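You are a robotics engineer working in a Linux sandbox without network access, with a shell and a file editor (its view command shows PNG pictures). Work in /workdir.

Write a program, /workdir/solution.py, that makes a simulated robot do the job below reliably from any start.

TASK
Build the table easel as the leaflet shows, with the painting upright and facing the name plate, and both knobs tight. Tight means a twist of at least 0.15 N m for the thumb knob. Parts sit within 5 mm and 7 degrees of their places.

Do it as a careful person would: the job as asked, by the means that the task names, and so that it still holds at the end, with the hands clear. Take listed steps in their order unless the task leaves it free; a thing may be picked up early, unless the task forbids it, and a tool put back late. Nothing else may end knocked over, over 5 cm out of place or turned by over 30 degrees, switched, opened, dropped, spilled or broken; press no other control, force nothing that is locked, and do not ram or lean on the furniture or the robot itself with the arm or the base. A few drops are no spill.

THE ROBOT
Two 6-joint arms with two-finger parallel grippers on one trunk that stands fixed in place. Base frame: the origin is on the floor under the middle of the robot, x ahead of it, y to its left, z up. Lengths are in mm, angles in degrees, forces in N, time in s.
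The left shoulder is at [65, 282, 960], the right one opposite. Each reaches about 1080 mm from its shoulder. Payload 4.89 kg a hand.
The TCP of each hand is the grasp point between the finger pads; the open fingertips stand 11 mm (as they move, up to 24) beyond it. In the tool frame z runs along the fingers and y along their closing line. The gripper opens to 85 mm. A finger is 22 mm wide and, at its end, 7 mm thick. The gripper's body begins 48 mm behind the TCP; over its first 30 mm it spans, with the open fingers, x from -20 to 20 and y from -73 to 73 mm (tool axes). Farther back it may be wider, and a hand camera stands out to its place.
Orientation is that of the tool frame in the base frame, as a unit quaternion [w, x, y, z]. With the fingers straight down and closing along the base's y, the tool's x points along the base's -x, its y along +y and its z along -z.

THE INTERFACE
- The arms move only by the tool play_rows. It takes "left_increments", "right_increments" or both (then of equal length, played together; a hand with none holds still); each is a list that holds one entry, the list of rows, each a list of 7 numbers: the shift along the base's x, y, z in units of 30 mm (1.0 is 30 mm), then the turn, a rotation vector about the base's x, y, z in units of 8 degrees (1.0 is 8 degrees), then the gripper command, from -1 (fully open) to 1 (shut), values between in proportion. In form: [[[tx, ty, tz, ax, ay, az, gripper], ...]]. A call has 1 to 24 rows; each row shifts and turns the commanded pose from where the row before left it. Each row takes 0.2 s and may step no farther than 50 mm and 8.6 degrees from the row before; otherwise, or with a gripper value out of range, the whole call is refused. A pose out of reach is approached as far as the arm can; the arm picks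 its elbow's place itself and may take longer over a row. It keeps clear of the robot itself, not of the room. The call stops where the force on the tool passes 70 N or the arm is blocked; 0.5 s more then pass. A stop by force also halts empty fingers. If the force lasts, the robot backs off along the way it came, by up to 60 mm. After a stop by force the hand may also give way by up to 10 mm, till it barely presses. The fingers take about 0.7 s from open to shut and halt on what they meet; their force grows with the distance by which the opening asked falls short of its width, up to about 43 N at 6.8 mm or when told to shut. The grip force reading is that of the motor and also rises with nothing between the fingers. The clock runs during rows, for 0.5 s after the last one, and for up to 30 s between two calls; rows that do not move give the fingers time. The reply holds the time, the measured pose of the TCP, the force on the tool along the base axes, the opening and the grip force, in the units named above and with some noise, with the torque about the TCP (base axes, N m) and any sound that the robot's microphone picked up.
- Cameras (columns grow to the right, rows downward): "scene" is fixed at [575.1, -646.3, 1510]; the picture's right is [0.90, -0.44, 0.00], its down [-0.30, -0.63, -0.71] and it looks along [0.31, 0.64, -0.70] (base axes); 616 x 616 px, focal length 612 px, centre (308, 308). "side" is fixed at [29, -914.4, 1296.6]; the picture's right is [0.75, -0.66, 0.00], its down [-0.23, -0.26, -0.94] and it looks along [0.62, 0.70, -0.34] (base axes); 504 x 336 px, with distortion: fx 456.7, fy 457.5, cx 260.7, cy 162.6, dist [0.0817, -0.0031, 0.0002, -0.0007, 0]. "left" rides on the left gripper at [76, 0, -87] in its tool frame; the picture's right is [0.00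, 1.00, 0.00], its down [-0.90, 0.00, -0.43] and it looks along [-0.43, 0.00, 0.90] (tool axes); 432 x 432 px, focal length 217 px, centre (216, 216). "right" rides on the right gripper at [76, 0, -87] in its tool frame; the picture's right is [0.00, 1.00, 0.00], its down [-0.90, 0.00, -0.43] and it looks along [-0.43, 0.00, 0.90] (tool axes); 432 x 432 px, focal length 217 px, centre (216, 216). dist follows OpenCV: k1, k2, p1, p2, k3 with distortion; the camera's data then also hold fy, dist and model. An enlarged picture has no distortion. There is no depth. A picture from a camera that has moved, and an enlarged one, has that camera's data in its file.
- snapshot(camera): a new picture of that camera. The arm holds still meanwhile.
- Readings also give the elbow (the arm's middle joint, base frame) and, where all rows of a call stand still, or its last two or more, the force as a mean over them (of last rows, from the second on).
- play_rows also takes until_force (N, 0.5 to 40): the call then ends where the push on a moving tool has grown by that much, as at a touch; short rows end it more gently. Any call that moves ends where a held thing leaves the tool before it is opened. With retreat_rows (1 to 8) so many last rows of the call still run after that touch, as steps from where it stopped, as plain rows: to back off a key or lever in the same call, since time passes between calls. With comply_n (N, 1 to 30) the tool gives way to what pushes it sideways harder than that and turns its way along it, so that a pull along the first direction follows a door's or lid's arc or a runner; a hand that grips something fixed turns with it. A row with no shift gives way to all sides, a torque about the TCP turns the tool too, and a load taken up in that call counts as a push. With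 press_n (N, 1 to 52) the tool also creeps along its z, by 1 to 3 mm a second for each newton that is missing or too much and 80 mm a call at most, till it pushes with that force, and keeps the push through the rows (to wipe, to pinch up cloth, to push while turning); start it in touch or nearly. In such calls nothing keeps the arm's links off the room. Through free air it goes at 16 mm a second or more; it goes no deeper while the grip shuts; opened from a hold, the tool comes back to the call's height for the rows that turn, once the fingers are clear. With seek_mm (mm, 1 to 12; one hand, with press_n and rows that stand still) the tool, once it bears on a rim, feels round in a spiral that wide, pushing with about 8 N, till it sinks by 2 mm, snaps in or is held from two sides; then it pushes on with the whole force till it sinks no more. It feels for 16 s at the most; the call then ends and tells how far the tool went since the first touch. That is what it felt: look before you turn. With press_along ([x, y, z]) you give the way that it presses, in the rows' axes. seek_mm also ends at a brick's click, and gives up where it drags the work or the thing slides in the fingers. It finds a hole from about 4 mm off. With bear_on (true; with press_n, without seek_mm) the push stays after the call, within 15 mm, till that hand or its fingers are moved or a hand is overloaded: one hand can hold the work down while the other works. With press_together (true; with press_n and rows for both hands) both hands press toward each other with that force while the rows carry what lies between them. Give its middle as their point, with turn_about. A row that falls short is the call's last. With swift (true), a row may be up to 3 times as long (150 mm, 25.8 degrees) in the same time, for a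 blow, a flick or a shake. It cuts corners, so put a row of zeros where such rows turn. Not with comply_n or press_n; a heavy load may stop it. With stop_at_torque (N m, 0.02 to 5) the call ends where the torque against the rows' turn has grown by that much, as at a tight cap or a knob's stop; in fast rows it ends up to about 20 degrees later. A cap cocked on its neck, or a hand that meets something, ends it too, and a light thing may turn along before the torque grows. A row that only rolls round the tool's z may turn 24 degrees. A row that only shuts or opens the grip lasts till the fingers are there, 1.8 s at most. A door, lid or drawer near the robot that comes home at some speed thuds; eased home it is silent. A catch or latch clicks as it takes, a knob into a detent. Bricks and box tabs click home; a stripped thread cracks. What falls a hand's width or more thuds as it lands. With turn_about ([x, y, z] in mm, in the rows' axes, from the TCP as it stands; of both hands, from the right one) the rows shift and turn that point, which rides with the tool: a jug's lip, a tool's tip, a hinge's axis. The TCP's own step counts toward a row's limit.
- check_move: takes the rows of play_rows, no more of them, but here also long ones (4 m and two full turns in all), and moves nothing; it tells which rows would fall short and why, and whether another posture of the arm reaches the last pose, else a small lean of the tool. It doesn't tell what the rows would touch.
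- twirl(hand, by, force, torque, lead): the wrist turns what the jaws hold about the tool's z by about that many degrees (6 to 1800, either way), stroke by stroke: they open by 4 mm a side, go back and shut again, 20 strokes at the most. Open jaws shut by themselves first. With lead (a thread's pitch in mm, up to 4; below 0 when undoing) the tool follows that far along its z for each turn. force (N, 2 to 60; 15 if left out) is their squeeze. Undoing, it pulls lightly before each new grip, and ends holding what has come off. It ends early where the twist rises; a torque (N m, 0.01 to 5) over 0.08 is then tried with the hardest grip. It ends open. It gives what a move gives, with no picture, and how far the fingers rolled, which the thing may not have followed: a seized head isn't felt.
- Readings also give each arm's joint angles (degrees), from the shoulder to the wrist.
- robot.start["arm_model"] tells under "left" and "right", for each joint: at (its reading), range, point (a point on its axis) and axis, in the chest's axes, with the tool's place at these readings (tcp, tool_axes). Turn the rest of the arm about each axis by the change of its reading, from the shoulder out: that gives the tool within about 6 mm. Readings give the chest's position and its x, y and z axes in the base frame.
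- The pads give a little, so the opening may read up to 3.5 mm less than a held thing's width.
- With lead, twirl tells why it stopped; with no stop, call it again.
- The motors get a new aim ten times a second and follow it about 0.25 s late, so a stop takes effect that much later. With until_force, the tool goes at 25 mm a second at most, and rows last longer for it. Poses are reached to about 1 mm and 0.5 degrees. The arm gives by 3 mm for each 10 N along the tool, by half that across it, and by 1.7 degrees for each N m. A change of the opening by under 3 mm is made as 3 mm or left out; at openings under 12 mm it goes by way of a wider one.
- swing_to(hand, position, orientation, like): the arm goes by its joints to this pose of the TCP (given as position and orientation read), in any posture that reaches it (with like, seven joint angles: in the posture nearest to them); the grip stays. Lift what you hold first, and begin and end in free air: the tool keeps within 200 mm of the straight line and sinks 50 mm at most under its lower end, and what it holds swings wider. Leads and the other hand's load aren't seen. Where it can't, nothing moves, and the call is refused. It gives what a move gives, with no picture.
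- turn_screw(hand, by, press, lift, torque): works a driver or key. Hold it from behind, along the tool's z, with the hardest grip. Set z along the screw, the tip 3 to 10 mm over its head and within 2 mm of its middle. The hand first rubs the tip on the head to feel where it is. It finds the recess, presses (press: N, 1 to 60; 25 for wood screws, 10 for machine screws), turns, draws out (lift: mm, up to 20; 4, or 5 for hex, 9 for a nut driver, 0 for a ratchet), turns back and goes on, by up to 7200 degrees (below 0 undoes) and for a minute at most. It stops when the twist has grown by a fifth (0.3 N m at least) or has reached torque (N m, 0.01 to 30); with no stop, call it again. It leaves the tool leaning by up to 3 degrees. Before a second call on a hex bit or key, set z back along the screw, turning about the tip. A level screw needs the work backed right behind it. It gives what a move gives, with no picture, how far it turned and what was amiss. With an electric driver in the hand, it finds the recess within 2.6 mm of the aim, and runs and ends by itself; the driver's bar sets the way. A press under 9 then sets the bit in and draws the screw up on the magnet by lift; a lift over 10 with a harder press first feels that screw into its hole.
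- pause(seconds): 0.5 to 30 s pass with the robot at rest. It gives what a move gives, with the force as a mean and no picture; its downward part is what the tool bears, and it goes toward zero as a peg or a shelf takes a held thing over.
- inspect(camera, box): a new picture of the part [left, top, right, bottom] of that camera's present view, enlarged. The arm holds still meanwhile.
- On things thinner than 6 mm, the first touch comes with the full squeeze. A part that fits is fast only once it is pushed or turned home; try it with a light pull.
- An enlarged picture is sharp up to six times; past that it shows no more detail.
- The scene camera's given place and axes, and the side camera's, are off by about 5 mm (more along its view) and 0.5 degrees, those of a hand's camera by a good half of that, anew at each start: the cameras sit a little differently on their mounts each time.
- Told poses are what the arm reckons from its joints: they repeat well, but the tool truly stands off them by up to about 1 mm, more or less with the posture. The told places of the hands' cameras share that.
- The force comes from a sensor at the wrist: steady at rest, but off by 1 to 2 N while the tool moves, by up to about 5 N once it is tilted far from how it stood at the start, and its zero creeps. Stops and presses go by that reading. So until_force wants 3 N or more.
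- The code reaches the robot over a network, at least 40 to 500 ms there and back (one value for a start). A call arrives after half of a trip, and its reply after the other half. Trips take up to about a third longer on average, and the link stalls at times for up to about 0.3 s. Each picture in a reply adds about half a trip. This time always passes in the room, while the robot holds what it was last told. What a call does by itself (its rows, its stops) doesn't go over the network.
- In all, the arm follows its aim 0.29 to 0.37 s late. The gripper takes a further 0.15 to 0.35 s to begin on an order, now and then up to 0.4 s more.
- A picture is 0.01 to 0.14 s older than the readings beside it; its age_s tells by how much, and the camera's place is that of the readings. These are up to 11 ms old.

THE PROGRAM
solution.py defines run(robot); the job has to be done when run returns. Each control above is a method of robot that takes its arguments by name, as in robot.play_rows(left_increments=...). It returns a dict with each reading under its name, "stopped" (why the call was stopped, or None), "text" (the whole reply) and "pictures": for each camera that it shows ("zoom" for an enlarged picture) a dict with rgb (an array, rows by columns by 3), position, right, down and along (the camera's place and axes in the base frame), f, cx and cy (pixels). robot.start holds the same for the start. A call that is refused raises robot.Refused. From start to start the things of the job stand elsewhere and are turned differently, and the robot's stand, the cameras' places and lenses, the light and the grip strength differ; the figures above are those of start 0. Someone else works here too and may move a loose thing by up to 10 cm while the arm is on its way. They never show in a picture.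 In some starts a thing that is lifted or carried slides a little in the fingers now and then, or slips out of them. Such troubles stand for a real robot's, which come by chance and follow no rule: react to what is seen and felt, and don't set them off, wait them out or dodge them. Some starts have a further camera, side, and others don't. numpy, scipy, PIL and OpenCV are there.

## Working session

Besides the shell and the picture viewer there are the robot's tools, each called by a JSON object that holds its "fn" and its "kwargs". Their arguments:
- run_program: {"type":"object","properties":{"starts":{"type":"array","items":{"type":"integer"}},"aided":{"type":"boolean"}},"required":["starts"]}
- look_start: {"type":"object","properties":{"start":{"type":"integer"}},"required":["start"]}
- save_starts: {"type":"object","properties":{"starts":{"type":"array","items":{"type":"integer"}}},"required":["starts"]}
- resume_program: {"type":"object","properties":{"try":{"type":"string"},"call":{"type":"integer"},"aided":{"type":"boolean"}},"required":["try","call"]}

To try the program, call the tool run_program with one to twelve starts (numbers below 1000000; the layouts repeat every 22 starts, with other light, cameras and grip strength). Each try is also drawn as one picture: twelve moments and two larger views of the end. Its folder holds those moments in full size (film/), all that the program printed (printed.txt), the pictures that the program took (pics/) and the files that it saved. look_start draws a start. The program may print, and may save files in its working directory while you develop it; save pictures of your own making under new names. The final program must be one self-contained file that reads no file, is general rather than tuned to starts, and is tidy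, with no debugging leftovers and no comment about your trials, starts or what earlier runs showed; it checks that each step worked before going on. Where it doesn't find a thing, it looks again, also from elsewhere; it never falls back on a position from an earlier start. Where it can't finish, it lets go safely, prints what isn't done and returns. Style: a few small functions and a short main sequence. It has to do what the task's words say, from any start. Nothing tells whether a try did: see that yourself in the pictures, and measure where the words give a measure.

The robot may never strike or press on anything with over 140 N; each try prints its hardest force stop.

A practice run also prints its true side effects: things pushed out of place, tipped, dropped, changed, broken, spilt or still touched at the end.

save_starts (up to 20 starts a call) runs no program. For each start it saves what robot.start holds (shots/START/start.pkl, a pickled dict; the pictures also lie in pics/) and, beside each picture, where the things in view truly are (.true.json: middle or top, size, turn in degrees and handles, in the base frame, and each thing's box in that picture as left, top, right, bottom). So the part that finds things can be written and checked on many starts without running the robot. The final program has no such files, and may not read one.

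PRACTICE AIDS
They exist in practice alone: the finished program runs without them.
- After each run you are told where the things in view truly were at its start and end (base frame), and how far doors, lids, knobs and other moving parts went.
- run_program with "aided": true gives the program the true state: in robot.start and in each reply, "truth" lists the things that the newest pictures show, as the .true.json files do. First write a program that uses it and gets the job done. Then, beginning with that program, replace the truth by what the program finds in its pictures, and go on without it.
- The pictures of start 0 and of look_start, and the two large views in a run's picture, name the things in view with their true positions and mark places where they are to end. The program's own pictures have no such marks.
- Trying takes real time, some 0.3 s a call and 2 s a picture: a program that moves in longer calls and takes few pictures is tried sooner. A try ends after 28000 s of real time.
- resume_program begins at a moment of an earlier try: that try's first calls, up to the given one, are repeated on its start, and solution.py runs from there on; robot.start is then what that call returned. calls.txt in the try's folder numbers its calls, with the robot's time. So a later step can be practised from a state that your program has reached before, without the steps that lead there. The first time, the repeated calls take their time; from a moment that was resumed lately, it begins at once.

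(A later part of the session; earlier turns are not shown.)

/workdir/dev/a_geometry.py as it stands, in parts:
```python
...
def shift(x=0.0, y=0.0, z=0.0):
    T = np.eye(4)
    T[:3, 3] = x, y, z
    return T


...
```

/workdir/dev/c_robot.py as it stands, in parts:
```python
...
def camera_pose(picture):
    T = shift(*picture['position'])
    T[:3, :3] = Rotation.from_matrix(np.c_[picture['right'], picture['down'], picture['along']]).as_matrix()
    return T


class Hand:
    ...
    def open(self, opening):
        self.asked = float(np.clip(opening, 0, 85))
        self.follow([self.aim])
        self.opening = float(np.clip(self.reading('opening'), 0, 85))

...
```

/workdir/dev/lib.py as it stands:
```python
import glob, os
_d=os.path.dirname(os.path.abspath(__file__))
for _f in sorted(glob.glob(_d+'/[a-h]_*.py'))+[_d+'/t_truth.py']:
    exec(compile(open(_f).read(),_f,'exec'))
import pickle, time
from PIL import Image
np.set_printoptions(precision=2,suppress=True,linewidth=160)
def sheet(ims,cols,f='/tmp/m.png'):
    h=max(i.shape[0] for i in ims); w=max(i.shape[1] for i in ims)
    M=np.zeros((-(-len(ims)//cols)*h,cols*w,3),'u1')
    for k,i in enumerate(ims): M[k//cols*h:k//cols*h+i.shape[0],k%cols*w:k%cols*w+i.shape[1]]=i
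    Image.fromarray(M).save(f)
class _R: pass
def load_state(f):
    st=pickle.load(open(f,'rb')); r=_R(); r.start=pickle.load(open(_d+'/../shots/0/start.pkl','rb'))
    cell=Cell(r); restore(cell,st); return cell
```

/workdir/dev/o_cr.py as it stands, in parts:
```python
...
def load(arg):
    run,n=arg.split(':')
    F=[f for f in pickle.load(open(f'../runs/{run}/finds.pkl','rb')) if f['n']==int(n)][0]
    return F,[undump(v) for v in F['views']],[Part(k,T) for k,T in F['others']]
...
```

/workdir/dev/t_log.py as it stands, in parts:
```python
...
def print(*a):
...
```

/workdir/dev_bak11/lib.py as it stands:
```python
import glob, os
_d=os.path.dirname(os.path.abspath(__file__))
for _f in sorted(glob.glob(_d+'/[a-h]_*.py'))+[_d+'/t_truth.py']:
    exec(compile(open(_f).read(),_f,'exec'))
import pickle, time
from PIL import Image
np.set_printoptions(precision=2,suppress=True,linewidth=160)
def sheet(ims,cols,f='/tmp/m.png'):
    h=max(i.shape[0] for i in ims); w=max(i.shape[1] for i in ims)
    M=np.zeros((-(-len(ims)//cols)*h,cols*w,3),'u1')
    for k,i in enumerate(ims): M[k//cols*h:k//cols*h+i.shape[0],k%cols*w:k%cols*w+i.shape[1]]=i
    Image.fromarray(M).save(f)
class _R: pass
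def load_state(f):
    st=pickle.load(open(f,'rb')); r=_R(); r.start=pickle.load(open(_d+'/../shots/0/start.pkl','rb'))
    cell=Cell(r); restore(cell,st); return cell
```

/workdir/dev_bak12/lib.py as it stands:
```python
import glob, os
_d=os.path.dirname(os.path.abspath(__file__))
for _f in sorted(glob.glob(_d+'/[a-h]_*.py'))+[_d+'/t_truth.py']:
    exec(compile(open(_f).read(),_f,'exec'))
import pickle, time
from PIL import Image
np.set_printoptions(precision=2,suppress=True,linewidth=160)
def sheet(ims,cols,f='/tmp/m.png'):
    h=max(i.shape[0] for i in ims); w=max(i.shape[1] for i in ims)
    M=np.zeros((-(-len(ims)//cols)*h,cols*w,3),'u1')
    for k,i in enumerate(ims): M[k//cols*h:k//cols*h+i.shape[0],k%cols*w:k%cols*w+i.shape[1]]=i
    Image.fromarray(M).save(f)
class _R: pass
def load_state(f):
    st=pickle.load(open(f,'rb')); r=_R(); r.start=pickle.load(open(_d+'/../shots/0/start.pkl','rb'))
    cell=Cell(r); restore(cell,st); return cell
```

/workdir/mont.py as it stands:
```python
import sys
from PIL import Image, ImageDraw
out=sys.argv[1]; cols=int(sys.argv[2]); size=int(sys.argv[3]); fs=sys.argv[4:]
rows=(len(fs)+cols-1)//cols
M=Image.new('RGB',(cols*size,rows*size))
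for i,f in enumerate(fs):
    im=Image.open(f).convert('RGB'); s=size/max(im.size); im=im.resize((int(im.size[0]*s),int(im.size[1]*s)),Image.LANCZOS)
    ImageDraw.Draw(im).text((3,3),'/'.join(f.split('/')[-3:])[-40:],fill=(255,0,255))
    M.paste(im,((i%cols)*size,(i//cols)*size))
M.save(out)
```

View /tmp/m.png

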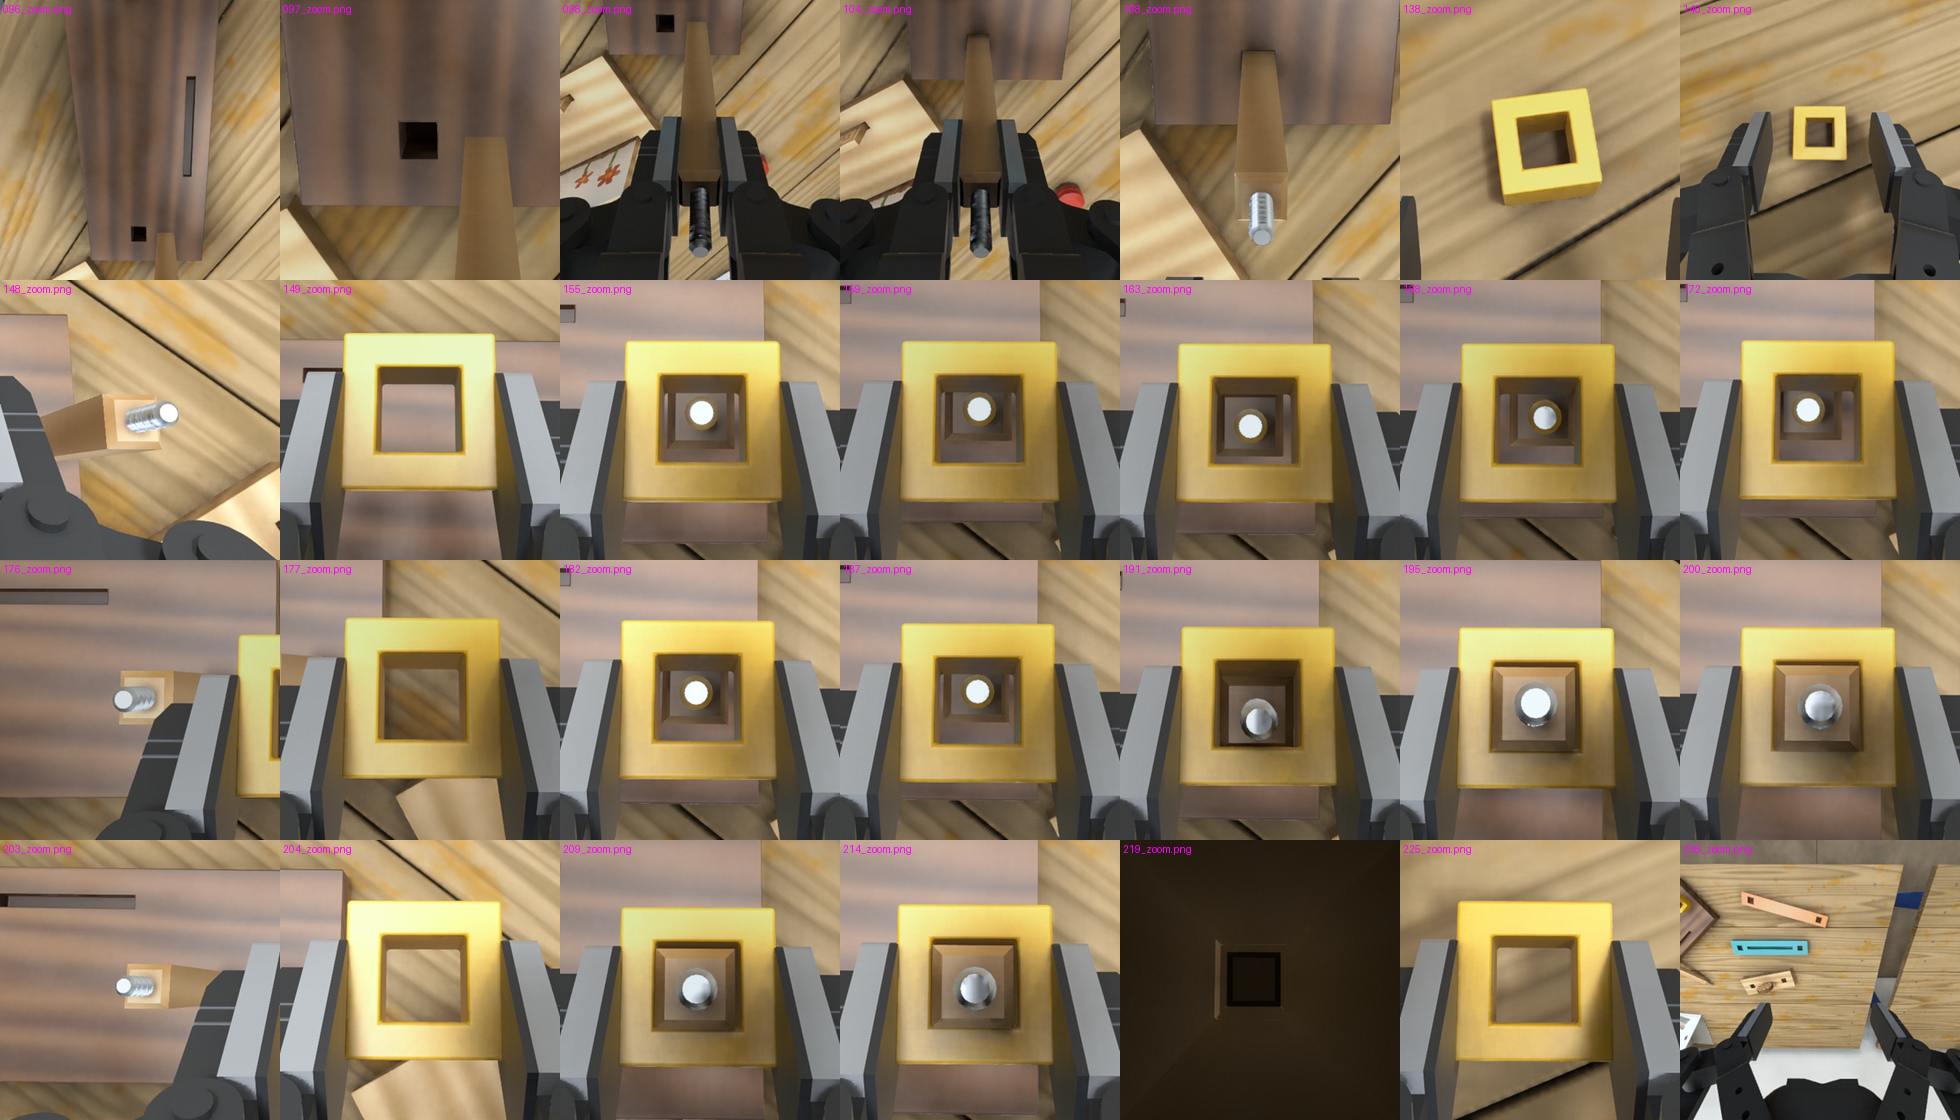

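```bash
cd /workdir/dev; python - <<'EOF'
from lib import *
import json
M=shift(76,0,-87); M[:3,:3]=np.c_[[0,1,0],[-0.9,0,-0.43],[-0.43,0,0.9]]
for n in (111,113,120,121,128,133,138,140,148,149,155,159,163,168,172,176,177,182,187,191,195,200,203,204,209,214,219,225):
    j=json.load(open('../runs/039_start176/pics/%03d_zoom.json'%n))
    T=camera_pose(j)@inv(M)
    print(n,'cam',j['position'],'tool',T[:3,3].round(1),'lean %.0f'%np.degrees(np.arccos(-T[2,2])),'z',T[:3,2],'x',T[:3,0])
EOF
sed -n 28,135p d_plan.py
```

```text
111 cam [715.4, 469.1, 870.5] tool [827.9 474.  843.2] lean 35 z [ 0.58  0.03 -0.82] x [-0.82 -0.03 -0.58]
113 cam [744.9, 471.3, 818.1] tool [857.7 475.2 792.1] lean 36 z [ 0.59  0.02 -0.81] x [-0.81 -0.02 -0.59]
120 cam [606.5, 279.9, 1009.2] tool [674.8 190.4 981.9] lean 35 z [ 0.35 -0.46 -0.82] x [-0.49  0.65 -0.58]
121 cam [606.5, 279.9, 1009.2] tool [674.8 190.4 981.9] lean 35 z [ 0.35 -0.46 -0.82] x [-0.49  0.65 -0.58]
128 cam [585.3, 266.9, 824.9] tool [653.5 177.  798.6] lean 36 z [ 0.35 -0.47 -0.81] x [-0.49  0.65 -0.59]
133 cam [566.3, 291.9, 899.9] tool [634.4 202.4 872.4] lean 35 z [ 0.35 -0.46 -0.82] x [-0.5   0.65 -0.58]
138 cam [983.6, 298.7, 954.3] tool [985.1 297.2 838.5] lean 42 z [ 0.58 -0.35 -0.74] x [ 0.64 -0.38  0.67]
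140 cam [1011.7, 275.6, 907.9] tool [1013.4  275.5  792.1] lean 42 z [ 0.62 -0.25 -0.75] x [ 0.69 -0.29  0.67]
148 cam [712.4, 71.1, 1097.2] tool [713.9  72.5 981.4] lean 42 z [ 0.53  0.41 -0.74] x [0.59 0.45 0.67]
149 cam [712.4, 71.1, 1097.2] tool [713.9  72.5 981.4] lean 42 z [ 0.53  0.41 -0.74] x [0.59 0.45 0.67]
155 cam [765.1, 24.9, 1057.9] tool [755.1  17.6 942.8] lean 35 z [ 0.46  0.35 -0.82] x [0.66 0.49 0.57]
159 cam [768.2, 25.7, 1058.0] tool [754.6  16.  943.4] lean 33 z [ 0.43  0.33 -0.84] x [0.67 0.5  0.54]
163 cam [770.7, 27.7, 1057.3] tool [757.7  18.  942.6] lean 33 z [ 0.44  0.33 -0.84] x [0.67 0.5  0.55]
168 cam [771.3, 29.9, 1058.0] tool [755.7  18.6 943.8] lean 31 z [ 0.42  0.32 -0.85] x [0.68 0.51 0.52]
172 cam [771.8, 26.3, 1058.0] tool [756.9  15.8 943.6] lean 32 z [ 0.42  0.32 -0.85] x [0.68 0.51 0.53]
176 cam [797.4, -7.6, 1098.1] tool [782.4 -18.2 983.7] lean 32 z [ 0.42  0.32 -0.85] x [0.68 0.51 0.53]
177 cam [797.4, -7.6, 1098.1] tool [782.4 -18.2 983.7] lean 32 z [ 0.42  0.32 -0.85] x [0.68 0.51 0.53]
182 cam [770.3, 27.3, 1057.8] tool [756.6  17.1 943.3] lean 32 z [ 0.43  0.33 -0.84] x [0.67 0.51 0.54]
187 cam [769.9, 26.7, 1058.0] tool [755.5  16.  943.6] lean 32 z [ 0.42  0.33 -0.85] x [0.67 0.52 0.53]
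191 cam [772.9, 30.1, 1043.5] tool [758.7  18.6 929.1] lean 32 z [ 0.42  0.32 -0.85] x [0.67 0.52 0.53]
195 cam [766.3, 22.7, 1033.6] tool [758.1  17.2 918.2] lean 36 z [ 0.47  0.36 -0.81] x [0.64 0.49 0.59]
200 cam [770.6, 24.9, 1030.1] tool [759.5  17.1 915.1] lean 34 z [ 0.45  0.35 -0.83] x [0.66 0.5  0.57]
203 cam [808.0, -31.9, 1138.6] tool [ 798.2  -38.5 1023.4] lean 35 z [ 0.46  0.35 -0.82] x [0.65 0.49 0.58]
204 cam [808.0, -31.9, 1138.7] tool [ 798.3  -38.5 1023.5] lean 35 z [ 0.46  0.35 -0.82] x [0.65 0.49 0.58]
209 cam [766.9, 24.5, 1036.2] tool [756.4  16.8 921.1] lean 35 z [ 0.46  0.34 -0.82] x [0.66 0.49 0.57]
214 cam [770.7, 26.7, 1032.5] tool [757.7  17.1 917.8] lean 33 z [ 0.44  0.33 -0.84] x [0.67 0.5  0.55]
219 cam [766.2, 24.5, 931.1] tool [755.   16.5 816.1] lean 34 z [ 0.45  0.34 -0.83] x [0.66 0.5  0.57]
225 cam [1026.5, 269.2, 914.8] tool [1013.2  275.3  799.9] lean 34 z [ 0.52 -0.21 -0.83] x [ 0.77 -0.32  0.56]
class Grip:
    """Where the tool stands in a part's frame, the width that it holds, and how awkward that is."""

    def __init__(self, point, yaw, lean, width, depth=None, floor=2.5, cost=0.0):
        s, c = abs(np.sin(np.radians(lean))), np.cos(np.radians(lean))
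        if depth is None:                # as deep as the floor allows
            depth = (point[2] - floor - 11 * s) / c
        self.T = tool(point, yaw, lean) @ shift(z=depth - fingertip(width))
        self.lean, self.width, self.open = lean, width, min(width + 18, 85)
        self.cost = cost + abs(lean) / 10


def bar_grips(width, height):
    return [Grip((x, 0, height / 2), yaw, lean, width, cost=abs(x) / 20)
            for x in (0, -20, 20, -45, 45) for yaw in (0, 180) for lean in (0, 15, 30, -15, -30)]


def hole_grips(kind, y, hole):
    """Grips for dragging: a corner of one finger in a square hole, the other finger outside."""
    half, grips = SIZE[kind] / 2, []
    for end, lean in product((1, -1), (25, 35, 42)):
        s, c = np.sin(np.radians(lean)), np.cos(np.radians(lean))
        for out, wall in ((end * X, half[0] - SPAN), (Y, half[1] - y), (-Y, half[1] + y)):
            width = wall - hole / 2
            for ahead in (np.cross(out, Z), np.cross(Z, out)):
                corner = ((end * SPAN, y, 2 * half[2] + 1.2 - hole * s * c) + out * (wall - width / 2)
                          + ahead * hole * (s * s - 0.5))
                yaw = np.degrees(np.arctan2(ahead[1], ahead[0]))
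                grips.append(Grip(corner + 11 * (c * ahead + s * Z), yaw, lean, width, 0, cost=40 / width))
                grips[-1].open = width + 8
    return grips


GRIPS = {
    'post': [Grip((0, 0, SHOULDER - 18), yaw, lean, 14, 14) for yaw in ALIKE['post'] for lean in (0, 15, 30, 40)],
    'collar': [Grip((0, 0, 12), yaw, lean, 28) for yaw in ALIKE['collar'] for lean in (0, 20, 35, 42, -35, -42)],
    'knob': [Grip((0, 0, 11), yaw, lean, 26, floor=4 - abs(lean) / 25)
             for yaw in ALIKE['knob'] for lean in (0, 20, 38, -35)],
    'ledge': bar_grips(42, 18), 'bar': bar_grips(28, 16), 'rail': bar_grips(26, 12),
    'painting': [Grip((x, 0, 77), yaw, lean, 6, 13, cost=abs(x) / 20)
                 for x in (0, -30, 30) for yaw in (0, 180) for lean in (0, 15, 30)],
    'crest': [Grip((0, 0, 42), yaw, lean, 12, 12) for yaw in (0, 180) for lean in (0, 15, 30, 40)]
    + [Grip((0, 0, 36), yaw, lean, 50, 10, cost=6) for yaw in (90, 270) for lean in (0, 25)],
    'plate': [Grip((0, 0, 25), 90, lean, 70, floor=13) for lean in (15, 22, 30, 40)]
    + [Grip((0, 0, 25), 270, -36, 70, floor=13)],
}
DRAGS = {'base': hole_grips('base', POST_LINE, 15), 'ledge': hole_grips('ledge', 0, 15.4),
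         'bar': hole_grips('bar', 0, 15.4)}


# Points at which a fallen part may be pinched.
PINCHES = {kind: [(x, 0, SIZE[kind][2] / 2) for x in (0, -35, 35, -65, 65)] for kind in ('ledge', 'bar', 'rail')}
PINCHES |= {'post': [(0, 0, z) for z in (155, 140, 120, 90, 55, 20)], 'collar': [(0, 0, 10)], 'knob': [(0, 0, 11)],
            'crest': [(0, 0, 36)], 'plate': [(0, 0, 20)], 'painting': list(product((0, -54, 54), [0], (79, 45, 11)))}
# Turns that lay a part on the table in ways that it keeps, the most useful first, or on an edge to sink flat from.
RESTS = dict.fromkeys(FLAT, (0 * X, 90 * Y, -90 * Y, 90 * X, -90 * X, 180 * X, 50 * X, -50 * X))
RESTS |= {'post': RESTS['bar'][1:5], 'crest': (90 * X, -90 * X), 'plate': (0 * X, -90 * X, 90 * X, 180 * X)}
# The floors of the slots in which the painting can stand while the hand changes its grip.
SLOTS = {'ledge': (0, 0, 6), 'panel block': (0, 35, 6)}
PAD = np.array([(x, 0, -z) for x, z in product(range(-10, 11, 2), range(1, 28, 2)) if abs(x) < z + 8])


@cache
def pinches(kind):
    """Tool poses in a part's frame, from all round it, each with the width that it holds."""
    poses, middle = [], Z * SIZE[kind][2] / 2
    for axis, frame in enumerate((turn(90 * Z), np.eye(4), turn(90 * X))):
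        width = SIZE[kind][axis]
        for point, yaw, lean in product(PINCHES[kind] if width < 76 else [], (0, 180), range(0, 360, 15)):
            centre = np.where(np.arange(3) == axis, middle, point)
            poses.append((shift(*centre) @ frame @ tool((0, 0, 0), yaw, lean) @ shift(z=11 - fingertip(width)), width))
    return poses


def free_grips(kind, places):
    """Grips that suit a part in each of these places (pose, solids), as deep as what bears it allows."""
    body, margin = Solids([Part(kind, np.eye(4))]), min(2.2, SIZE[kind].min() / 5)
    for T, width in pinches(kind):
        upward = [pose[2, :3] @ T[:3, 2] for pose, _ in places]
        if max(upward) > (0.05 if kind == 'painting' else -0.4):
            continue
        for pose, solids in places * 2:
            room = solids.clearance(placed(pose @ T, np.r_[gripper(width), gripper(width + 8)]))
            T = inv(pose) @ over(pose @ T, max(0, margin - room))
        pads = [carry(T, PAD + (0, side * (width / 2 - 1.5), fingertip(width))) for side in (1, -1)]
        cover = 4 * min((body.distance(pad) < 0).sum() for pad in pads)
        balls = np.vstack([placed(inv(pose) @ over(pose @ T, up), gripper(width + 4))
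                           for (pose, _), up in product(places, (0, 12, 24))])
        if cover > 15 and (body.distance(balls[:, :3]) > balls[:, 3] + 1).all():
            cost = 300 / cover + norm(T[:3, 3] - Z * SIZE[kind][2] / 2) / 25 + sum(12 * (1 + u) ** 2 for u in upward)
            grip = Grip((0, 0, 0), 0, 0, width, 0, cost=cost + 10)
            grip.T = T
            yield grip


def strain(hand, poses, solids, opening):
    """How awkward these tool poses are for the arm; infinite if out of reach or in collision."""
    angles = [joints(hand.side, T) for T in poses]
    if any(q is None for q in angles):
        return np.inf
    room = min(hand.room(T, solids, opening) for T in poses)
    elbow, roll = np.degrees(min(q[2] for q in angles)), np.degrees(max(abs(q[5]) for q in angles))
    return np.inf if room < 2 else max(0, 35 - elbow) / 5 + (roll / 110) ** 3 + max(0, 6 - room)


def plan_carry(cell, part, goal, rise, before, after, seating=True):
    """The best (cost, hand, grip, goal) to lift a part from among 'before' and lower it among 'after'.
```

```bash
cd /workdir/runs/039_start176/pics; python /workdir/mont.py /tmp/m.png 6 320 $(for n in 111 113 120 121 128 133 138 140 148 149 155 219; do echo ${n}_zoom.png; done) ../film/04_238s.png ../film/05_374s.png
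```

```text
(no output)
```

View /tmp/m.png

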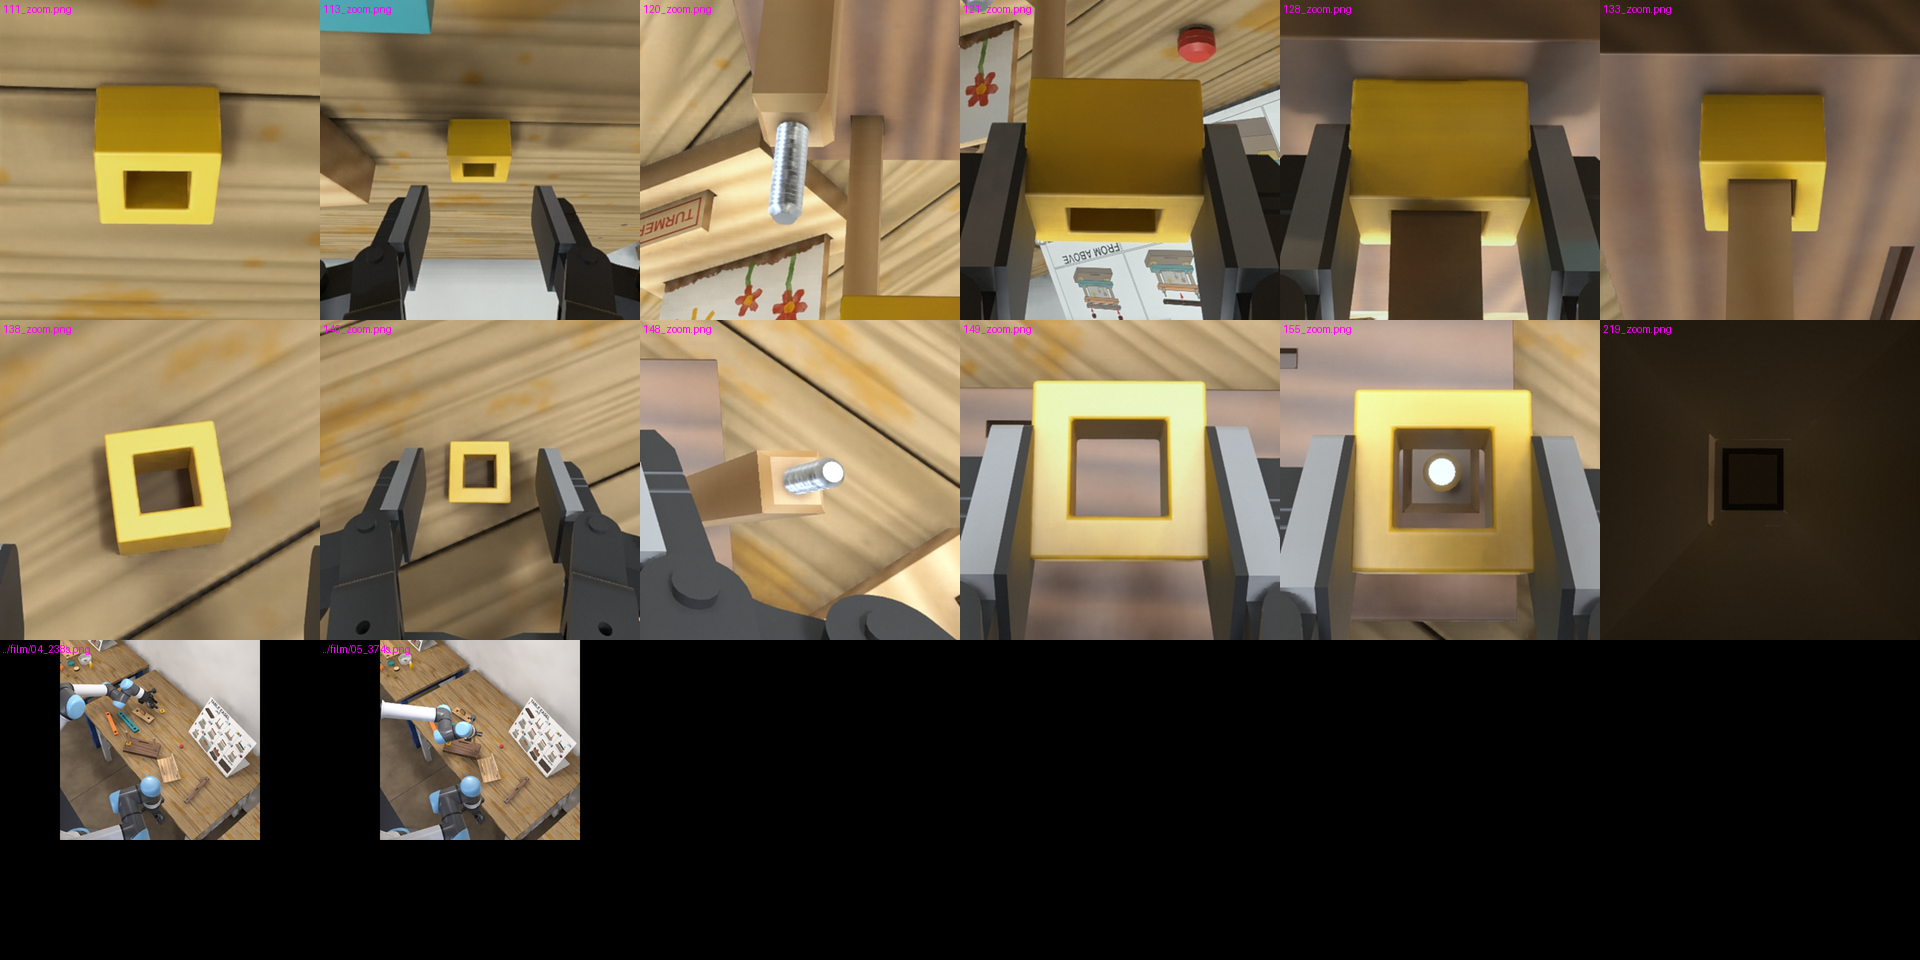

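```bash
cd /workdir/dev; sed -n 133,300p d_plan.py
```

```text
def plan_carry(cell, part, goal, rise, before, after, seating=True):
    """The best (cost, hand, grip, goal) to lift a part from among 'before' and lower it among 'after'.

    Without 'before', only the setting down is planned.
    """
    plain = not before or (upright(part.T) and upright(goal))
    best, grips = (np.inf, None, None, None), GRIPS[part.kind] if plain else []
    if not (seating and (plain or part.kind in (*FLAT, 'painting'))):
        grips = [*grips, *free_grips(part.kind, [(part.T, before), (goal, after)])]
    for grip, hand in product(grips, cell.hands):
        if grip.cost >= best[0] or (seating and part.kind == 'knob' and grip.lean):
            continue
        cost = grip.cost
        if before:
            cost += strain(hand, [over(part.T @ grip.T, z) for z in (0, LIFT)], before, grip.open)
        for yaw in ALIKE.get(part.kind, (0,)) if seating and before else (0,):
            if cost < best[0]:
                end = goal @ turn(yaw * Z)
                poses = [shift(z=z) @ end @ grip.T for z in np.linspace(0, rise, int(rise / 35) + 2)]
                total = cost + strain(hand, poses, after, min(grip.width + 8, 85))
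                best = min(best, (total, hand, grip, end), key=lambda option: option[0])
    return best


def plan_seating(cell, name, site, away=(), source=None):
    """plan_carry for a step, with the easel built up to it on this site and some parts away."""
    part, done = cell.parts[name], list(SEATS)[:list(SEATS).index(name)]
    built = [Part('base', site)] + [Part(cell.parts[n].kind, site @ shift(*SEATS[n])) for n in done]
    solids = Solids(built + cell.others(part, *away, *(cell.parts[n] for n in done + ['base'])))
    rise = ENTRY[part.kind] - SEATS[name][2] + 22
    source = source or (None if part in away else part)
    return plan_carry(cell, source or part, site @ shift(*SEATS[name]), rise, source and solids, solids)


def plan_drag(cell, part, goal, away=()):
    """The best (cost, hand, grip) to drag a part to the goal by one of its holes."""
    path, solids = [part.T] + line(part.T, goal, 30, 10), cell.solids(but=[part, *away])
    path += [shift(z=15) @ part.T, shift(z=15) @ goal]
    options = [(grip.cost + strain(hand, [T @ grip.T for T in path], solids, grip.open), hand, grip)
               for grip, hand in product(DRAGS[part.kind], cell.hands)]
    return min([(np.inf, None, None)] + options, key=lambda option: option[0])


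def sweep(part, goal):
    """The room that a part takes on its way to the goal."""
    return Solids([Part(part.kind, T) for T in [part.T] + line(part.T, goal, 20, 8)])


def reach(point):
    """How far a point lies from the nearer shoulder."""
    return np.hypot(point[0] - 60, abs(point[1]) - 420)


def on_table(cell, points, margin):
    return ((points[..., :2] > cell.table[0] + margin) & (points[..., :2] < cell.table[1] - margin)).all()


def choose_site(cell):
    """Where both arms can work on the base, and the parts that have to make way for it."""
    base, options = cell.parts['base'], []
    others = cell.others(base)
    outlines = [part.points() for part in others]
    spots = [shift(x, y, TABLE) @ turn((heading(base.T) + yaw) * Z)
             for x, y, yaw in product(range(660, 841, 20), range(-160, 161, 20), range(-90, 91, 15))]
    for site in [base.T] + spots:
        posts = carry(site, [SEATS['post 1'], SEATS['post 2']])
        left, right = (norm(posts[:, :2] - (60, y), axis=1) for y in (420, -420))
        stretch = max(left.mean(), right.mean(), np.minimum(left, right).max())
        if stretch > 870 or not on_table(cell, Part('base', site).points(), 8):
            continue
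        swept = sweep(base, site)
        tower = Solids([Part('rail', site @ shift(y=POST_LINE))])
        away = [part for part, outline in zip(others, outlines) if swept.distance(outline).min() < 10
                or (part.kind in FLAT and tower.distance(part.at()[None])[0] < 70)]
        if all(part.kind in FLAT for part in away):
            d, r = gap(base.T, site)
            cost = 10 * len(away) + norm(d) / 50 + norm(r) / 30 + max(0, max(stretch, right.max()) - 830) / 8
            options.append((cost, site, away))
    best, tried = (np.inf, None, None), 0
    for cost, site, away in sorted(options, key=lambda option: option[0]):
        if site is not base.T:
            cost += plan_drag(cell, base, site, away)[0]
        for name in ('plate', 'knob 1', 'knob 2', 'painting', 'crest', *list(SEATS)[:5], 'bar', 'rail'):
            if cost < best[0]:
                step = plan_seating(cell, name, site, away)[0]
                if np.isinf(step) and cell.parts[name].kind in FLAT:
                    step = 10 + plan_seating(cell, name, site, [*away, cell.parts[name]])[0]
                cost += step * 0.5
        best = min(best, (cost, site, away), key=lambda option: option[0])
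        tried += np.isfinite(best[0])
        if tried >= 12:
            break
    if best[1] is None:
        raise Trouble('there is no place for the base within reach of both arms')
    return best[1:]


def resting(kind, way):
    """A part turned this way and laid on the table's plane, with its middle over the origin."""
    part = Part(kind, turn(way))
    return shift(*-part.middle()[:2], TABLE - part.points()[:, 2].min()) @ part.T


def sunk_flat(part):
    """A part as it comes to lie after it is let go."""
    flat = shift(*part.middle()[:2], TABLE) @ turn(heading(part.T) * Z)
    return Part(part.kind, flat) if 0.2 < part.T[2, 2] < 0.9 else part


def free_spots(cell, part, lane, rest):
    """A part at places on the table, nearest first, that are free and off the lane."""
    taken, here = cell.solids(but=[part]), part.middle()
    pitch, margin, yaws = (25, 24, range(0, 360, 30)) if upright(rest) else (60, 45, range(0, 360, 45))
    if part.kind == 'knob' and upright(rest) and upright(part.T):
        yaws = (heading(part.T),)
    spots = [(np.hypot(x - here[0], y - here[1]) + abs((yaw - heading(part.T) + 180) % 360 - 180) / 2, x, y, yaw)
             for x, y, yaw in product(range(600, 976, pitch), range(-650, 651, pitch), yaws)]
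    for _, x, y, yaw in sorted(spots):
        spot = Part(part.kind, shift(x, y) @ turn(yaw * Z) @ rest)
        if reach((x, y)) < 940 and on_table(cell, spot.points(), margin):
            if min(taken.distance(spot.points()).min(), lane.distance(spot.points()).min()) > margin:
                yield spot


def can_turn(cell, part, rest, solids):
    """Whether a hand can take the part so as to lay it down in this way."""
    grips = free_grips(part.kind, [(part.T, solids), (rest, Solids([]))])
    return any(strain(hand, [part.T @ grip.T], solids, grip.open) < np.inf for grip in grips for hand in cell.hands)


def racks(cell):
    """The painting as it may stand in a slot, upright or on any other edge."""
    slots = [cell.parts[holder].T @ shift(*floor - TABLE * Z) for holder, floor in SLOTS.items()]
    return [Part('painting', slot @ turn(yaw * Z) @ resting('painting', roll * Y))
            for roll, slot, yaw in product((0, 90, -90, 180), slots, (0, 180))]


def shows_front(painting):
    """Whether the hands can see the painting's front, and so tell its top."""
    return painting.T[0, 1] > -0.5 and painting.T[2, 1] < 0.5


def plan_racking(cell, part, solids):
    """The first (spot, hand, grip) of the fewest moves into slots that make the painting ready to be seated."""
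    spots, queue = racks(cell), [(part, None)] * can_turn(cell, part, part.T, solids)
    for source, first in queue:
        for spot in [spot for spot in spots if shows_front(source) or shows_front(spot)]:
            _, hand, grip, _ = plan_carry(cell, source, spot.T, LIFT, solids, solids, seating=False)
            if hand:
                spots.remove(spot)
                queue.append((spot, first or (spot.T, hand, grip)))
                if upright(spot.T) and plan_seating(cell, 'painting', cell.parts['base'].T, source=spot)[1]:
                    return queue[-1][1]
    return None, None, None


def plan_relocation(cell, name, site, lane):
    """The (spot, hand, grip) that brings a part nearest to being seated; no hand means a drag, no spot a slide."""
    part, solids = cell.parts[name], cell.solids(but=[cell.parts[name]])
    if name == 'painting':
        return plan_racking(cell, part, solids)
    outlines = np.vstack([other.points() for other in cell.others(part)])
    rests = [resting(part.kind, way) for way in RESTS[part.kind]]
    rests = [rest for rest in rests if (upright(rest) and upright(part.T)) or can_turn(cell, part, rest, solids)]
    wishes = (lambda spot: upright(spot.T) and plan_seating(cell, name, site, source=spot)[0] < 9,
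              lambda spot: plan_seating(cell, name, site, source=spot)[1],
              lambda spot: not upright(spot.T) and can_turn(cell, spot, resting(part.kind, 0 * X), solids),
              lambda spot: norm(spot.middle() - part.middle()) > 50 and norm(spot.middle()[:2] - (60, 0)) < 800)
```

```bash
cd /workdir/dev; grep -n "def find_fallen" -A48 e_lost.py; cd ../runs; python - <<'EOF'
import glob,json,os
for r in ('039_start175','039_start185'):
    f=sorted(glob.glob(r+'/pics/*_zoom.png')); print(r,[os.path.basename(x)[:3] for x in f[-45:]])
EOF
```

```text
155:def find_fallen(last, guesses, views, centre, others, slack):
156-    """Yields a part in the poses near a point that the views bear out, or nearly so with some slack."""
157-    volume, least = strange_edges(views, centre, others), (0.72 if SIZE[last.kind].max() > 100 else 0.62) - slack
158-    for _ in range(2):
159-        parts = [Part(last.kind, T) for T in guesses + rough_poses(last.kind, volume, centre)]
160-        parts.sort(key=lambda part: -merit(part, views, others, 1.0))
161-        options = [(part, [aligned(view, part, others) for view in views]) for part in parts[:5]]
162-        part, trued = max(options, key=lambda option: merit(*option, others, 0.5))
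163-        quality, part = best_flip(part, trued, others, last.T)
164-        if quality > least and sum(match(part, [view], others) > 0.6 - slack for view in trued) > 1:
165-            yield bedded(part, others)
166-        blank_out(volume, centre, np.vstack([part.points() for part in parts]))
167-        guesses = []
168-
169-
170-def bedded(part, others):
171-    """The part laid level and onto what bears it, as far as that lies within the doubt of a fit."""
172-    kind, middle = part.kind, Z * SIZE[part.kind][2] / 2
173-    if kind in ('collar', 'rail') and part.T[2, 2] < 0:
174-        part.T = part.T @ turn(180 * X, middle)
175-    if kind == 'knob' and abs(part.T[2, 2]) < 0.99:
176-        part.T = part.T @ turn(-np.degrees(np.arctan2(*part.T[2, :2])) * Z)
177-    elif kind == 'knob':                 # of its like flats, those along its neighbour leave most room for the fingers
178-        neighbour = min(others, key=lambda other: Solids([other]).distance(part.middle()[None])[0])
179-        part.T = turn(30 * round((heading(neighbour.T) - heading(part.T)) / 30) * Z, part.middle()) @ part.T
180-    axis = abs(part.T[2, :3]).argmax()
181-    level = Part(kind, turn(np.degrees(np.cross(part.T[:3, axis], Z)) / part.T[2, axis], part.middle()) @ part.T)
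182-    if norm(level.points() - part.points(), axis=1).max() < 2.2:
183-        part = level
184-    tops = [other.points()[:, 2].max() for other in others if Solids([other]).distance(part.points()).min() < 4]
185-    drop = min(part.points()[:, 2].min() - np.array([TABLE, *tops]), key=abs)
186-    return Part(kind, shift(z=-drop * (abs(drop) < 2.5)) @ part.T)
039_start175 ['413', '416', '418', '425', '426', '427', '432', '436', '439', '441', '453', '455', '457', '461', '463', '465', '467', '469', '471', '474', '478', '480', '483', '486', '489', '491', '497', '505', '508', '511', '514', '517', '519', '528', '529', '530', '535', '539', '543', '547', '551', '554', '557', '560', '564']
039_start185 ['483', '486', '488', '491', '493', '496', '498', '502', '505', '507', '510', '512', '514', '516', '518', '521', '523', '526', '528', '530', '533', '536', '539', '543', '545', '547', '549', '552', '555', '557', '559', '563', '566', '568', '570', '572', '574', '580', '587', '589', '597', '598', '599', '604', '608']
```

```bash
cd /workdir/dev; grep -n "def best_flip" -B12 -A28 e_lost.py; sed -n 300,325p d_plan.py; cd ../runs; python /workdir/mont.py /tmp/m.png 8 240 $(for n in 439 441 453 455 471 474 478 480 483 486 489 491 497 505 508 511 517 519 528 529 535 551 560 564; do echo 039_start175/pics/${n}_zoom.png; done; for n in 526 528 530 533 536 539 543 545 547 549 552 555 557 559 563 566 568 570 572 574 587 597 604 608; do echo 039_start185/pics/${n}_zoom.png; done)
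```

```text
126-    """How well the views show the painting's flowers, sun and soil where its pose has them; 0 from behind."""
127-    paint = np.array([(-42, -3, 54), (-9, -3, 42), (36, -3, 62), (0, -3, 12), (40, -3, 12)])
128-    points, contrasts = carry(part.T, np.r_[paint, paint * (-1, 1, -1) + 90 * Z]), []
129-    for view in views:
130-        eye = view.eye[:3, 3]
131-        if (part.middle() - eye) @ part.T[:3, 1] > 0.15 * norm(part.middle() - eye):
132-            seen = (view.shows(points) & ~Solids(others).hide(eye, points)).reshape(2, -1).all(0)
133-            blue = np.log(view.sample(view.project(points))[:, 2]).reshape(2, -1)
134-            contrasts += list((blue[1] - blue[0])[seen])
135-    return np.median(contrasts) - 0.15 if contrasts else 0.0
136-
137-
138:def best_flip(part, views, others, expected):
139-    """Of the half turns of a part the one that the views bear out; in doubt the nearest to what is expected."""
140-    options = []
141-    for axis in (0 * X, 180 * X, 180 * Y, 180 * Z):
142-        flip = Part(part.kind, part.T @ turn(axis, Z * SIZE[part.kind][2] / 2))
143-        count, quality = settle(flip, views, others, 0.5)
144-        bonus = painted(flip, views, others) if part.kind == 'painting' else 0
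145-        bonus += 0.012 * (flip.T * expected)[:3, :3].sum()
146-        options.append((count * (quality - 0.28 + bonus), quality, flip))
147-    return max(options, key=lambda option: option[0])[1:]
148-
149-
150-def merit(part, views, others, scale):
151-    count, quality = settle(part, views, others, scale)
152-    return count * (quality - 0.45) if count > 100 else -1e9
153-
154-
155-def find_fallen(last, guesses, views, centre, others, slack):
156-    """Yields a part in the poses near a point that the views bear out, or nearly so with some slack."""
157-    volume, least = strange_edges(views, centre, others), (0.72 if SIZE[last.kind].max() > 100 else 0.62) - slack
158-    for _ in range(2):
159-        parts = [Part(last.kind, T) for T in guesses + rough_poses(last.kind, volume, centre)]
160-        parts.sort(key=lambda part: -merit(part, views, others, 1.0))
161-        options = [(part, [aligned(view, part, others) for view in views]) for part in parts[:5]]
162-        part, trued = max(options, key=lambda option: merit(*option, others, 0.5))
163-        quality, part = best_flip(part, trued, others, last.T)
164-        if quality > least and sum(match(part, [view], others) > 0.6 - slack for view in trued) > 1:
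165-            yield bedded(part, others)
166-        blank_out(volume, centre, np.vstack([part.points() for part in parts]))
              lambda spot: norm(spot.middle() - part.middle()) > 50 and norm(spot.middle()[:2] - (60, 0)) < 800)
    for wish, rest in product(wishes, rests):
        for spot in islice((spot for spot in free_spots(cell, part, lane, rest) if wish(sunk_flat(spot))), 150):
            _, hand, grip, _ = plan_carry(cell, part, spot.T, LIFT, solids, solids, seating=False)
            if hand or (part.kind in DRAGS and upright(part.T) and upright(spot.T)
                        and sweep(part, spot.T).distance(outlines).min() > 8 and plan_drag(cell, part, spot.T)[1]):
                return spot.T, hand, grip
    return None, None, None


def presses(part):
    """Tool poses in a lying part's frame that set the fingertips on its top, each with its opening."""
    size, up = SIZE[part.kind], abs(part.T[2, :3]).argmax()
    along = np.where(np.arange(3) == up, 0, size).argmax()
    z, y = np.eye(3)[up] * np.sign(part.T[2, up]), np.eye(3)[along]
    face, opening = shift(*Z * size[2] / 2 + z * size[up] / 2), 80 if size[along] > 100 else 0
    face[:3, :3] = np.c_[np.cross(y, z), y, z]
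    spots = ((0, 0), (5, 0), (-5, 0), (0, size[along] / 9), (0, -size[along] / 9))
    for spot, lean, yaw in product(spots, (0, 25, -25, 40), (0, 180, 90, 270)):
        if yaw % 180 == 0 or opening == 0 or part.kind == 'painting':
            spread = opening if yaw % 180 == 0 else 0.7 * opening
            yield face @ tool((*spot, abs(lean) / 8), yaw, lean) @ shift(z=-fingertip(spread)), spread


def slide_goal(cell, part, solids):
    """A test of where a part's slide may end: in the open, or if it is too wide to span, over the table's edge."""
```

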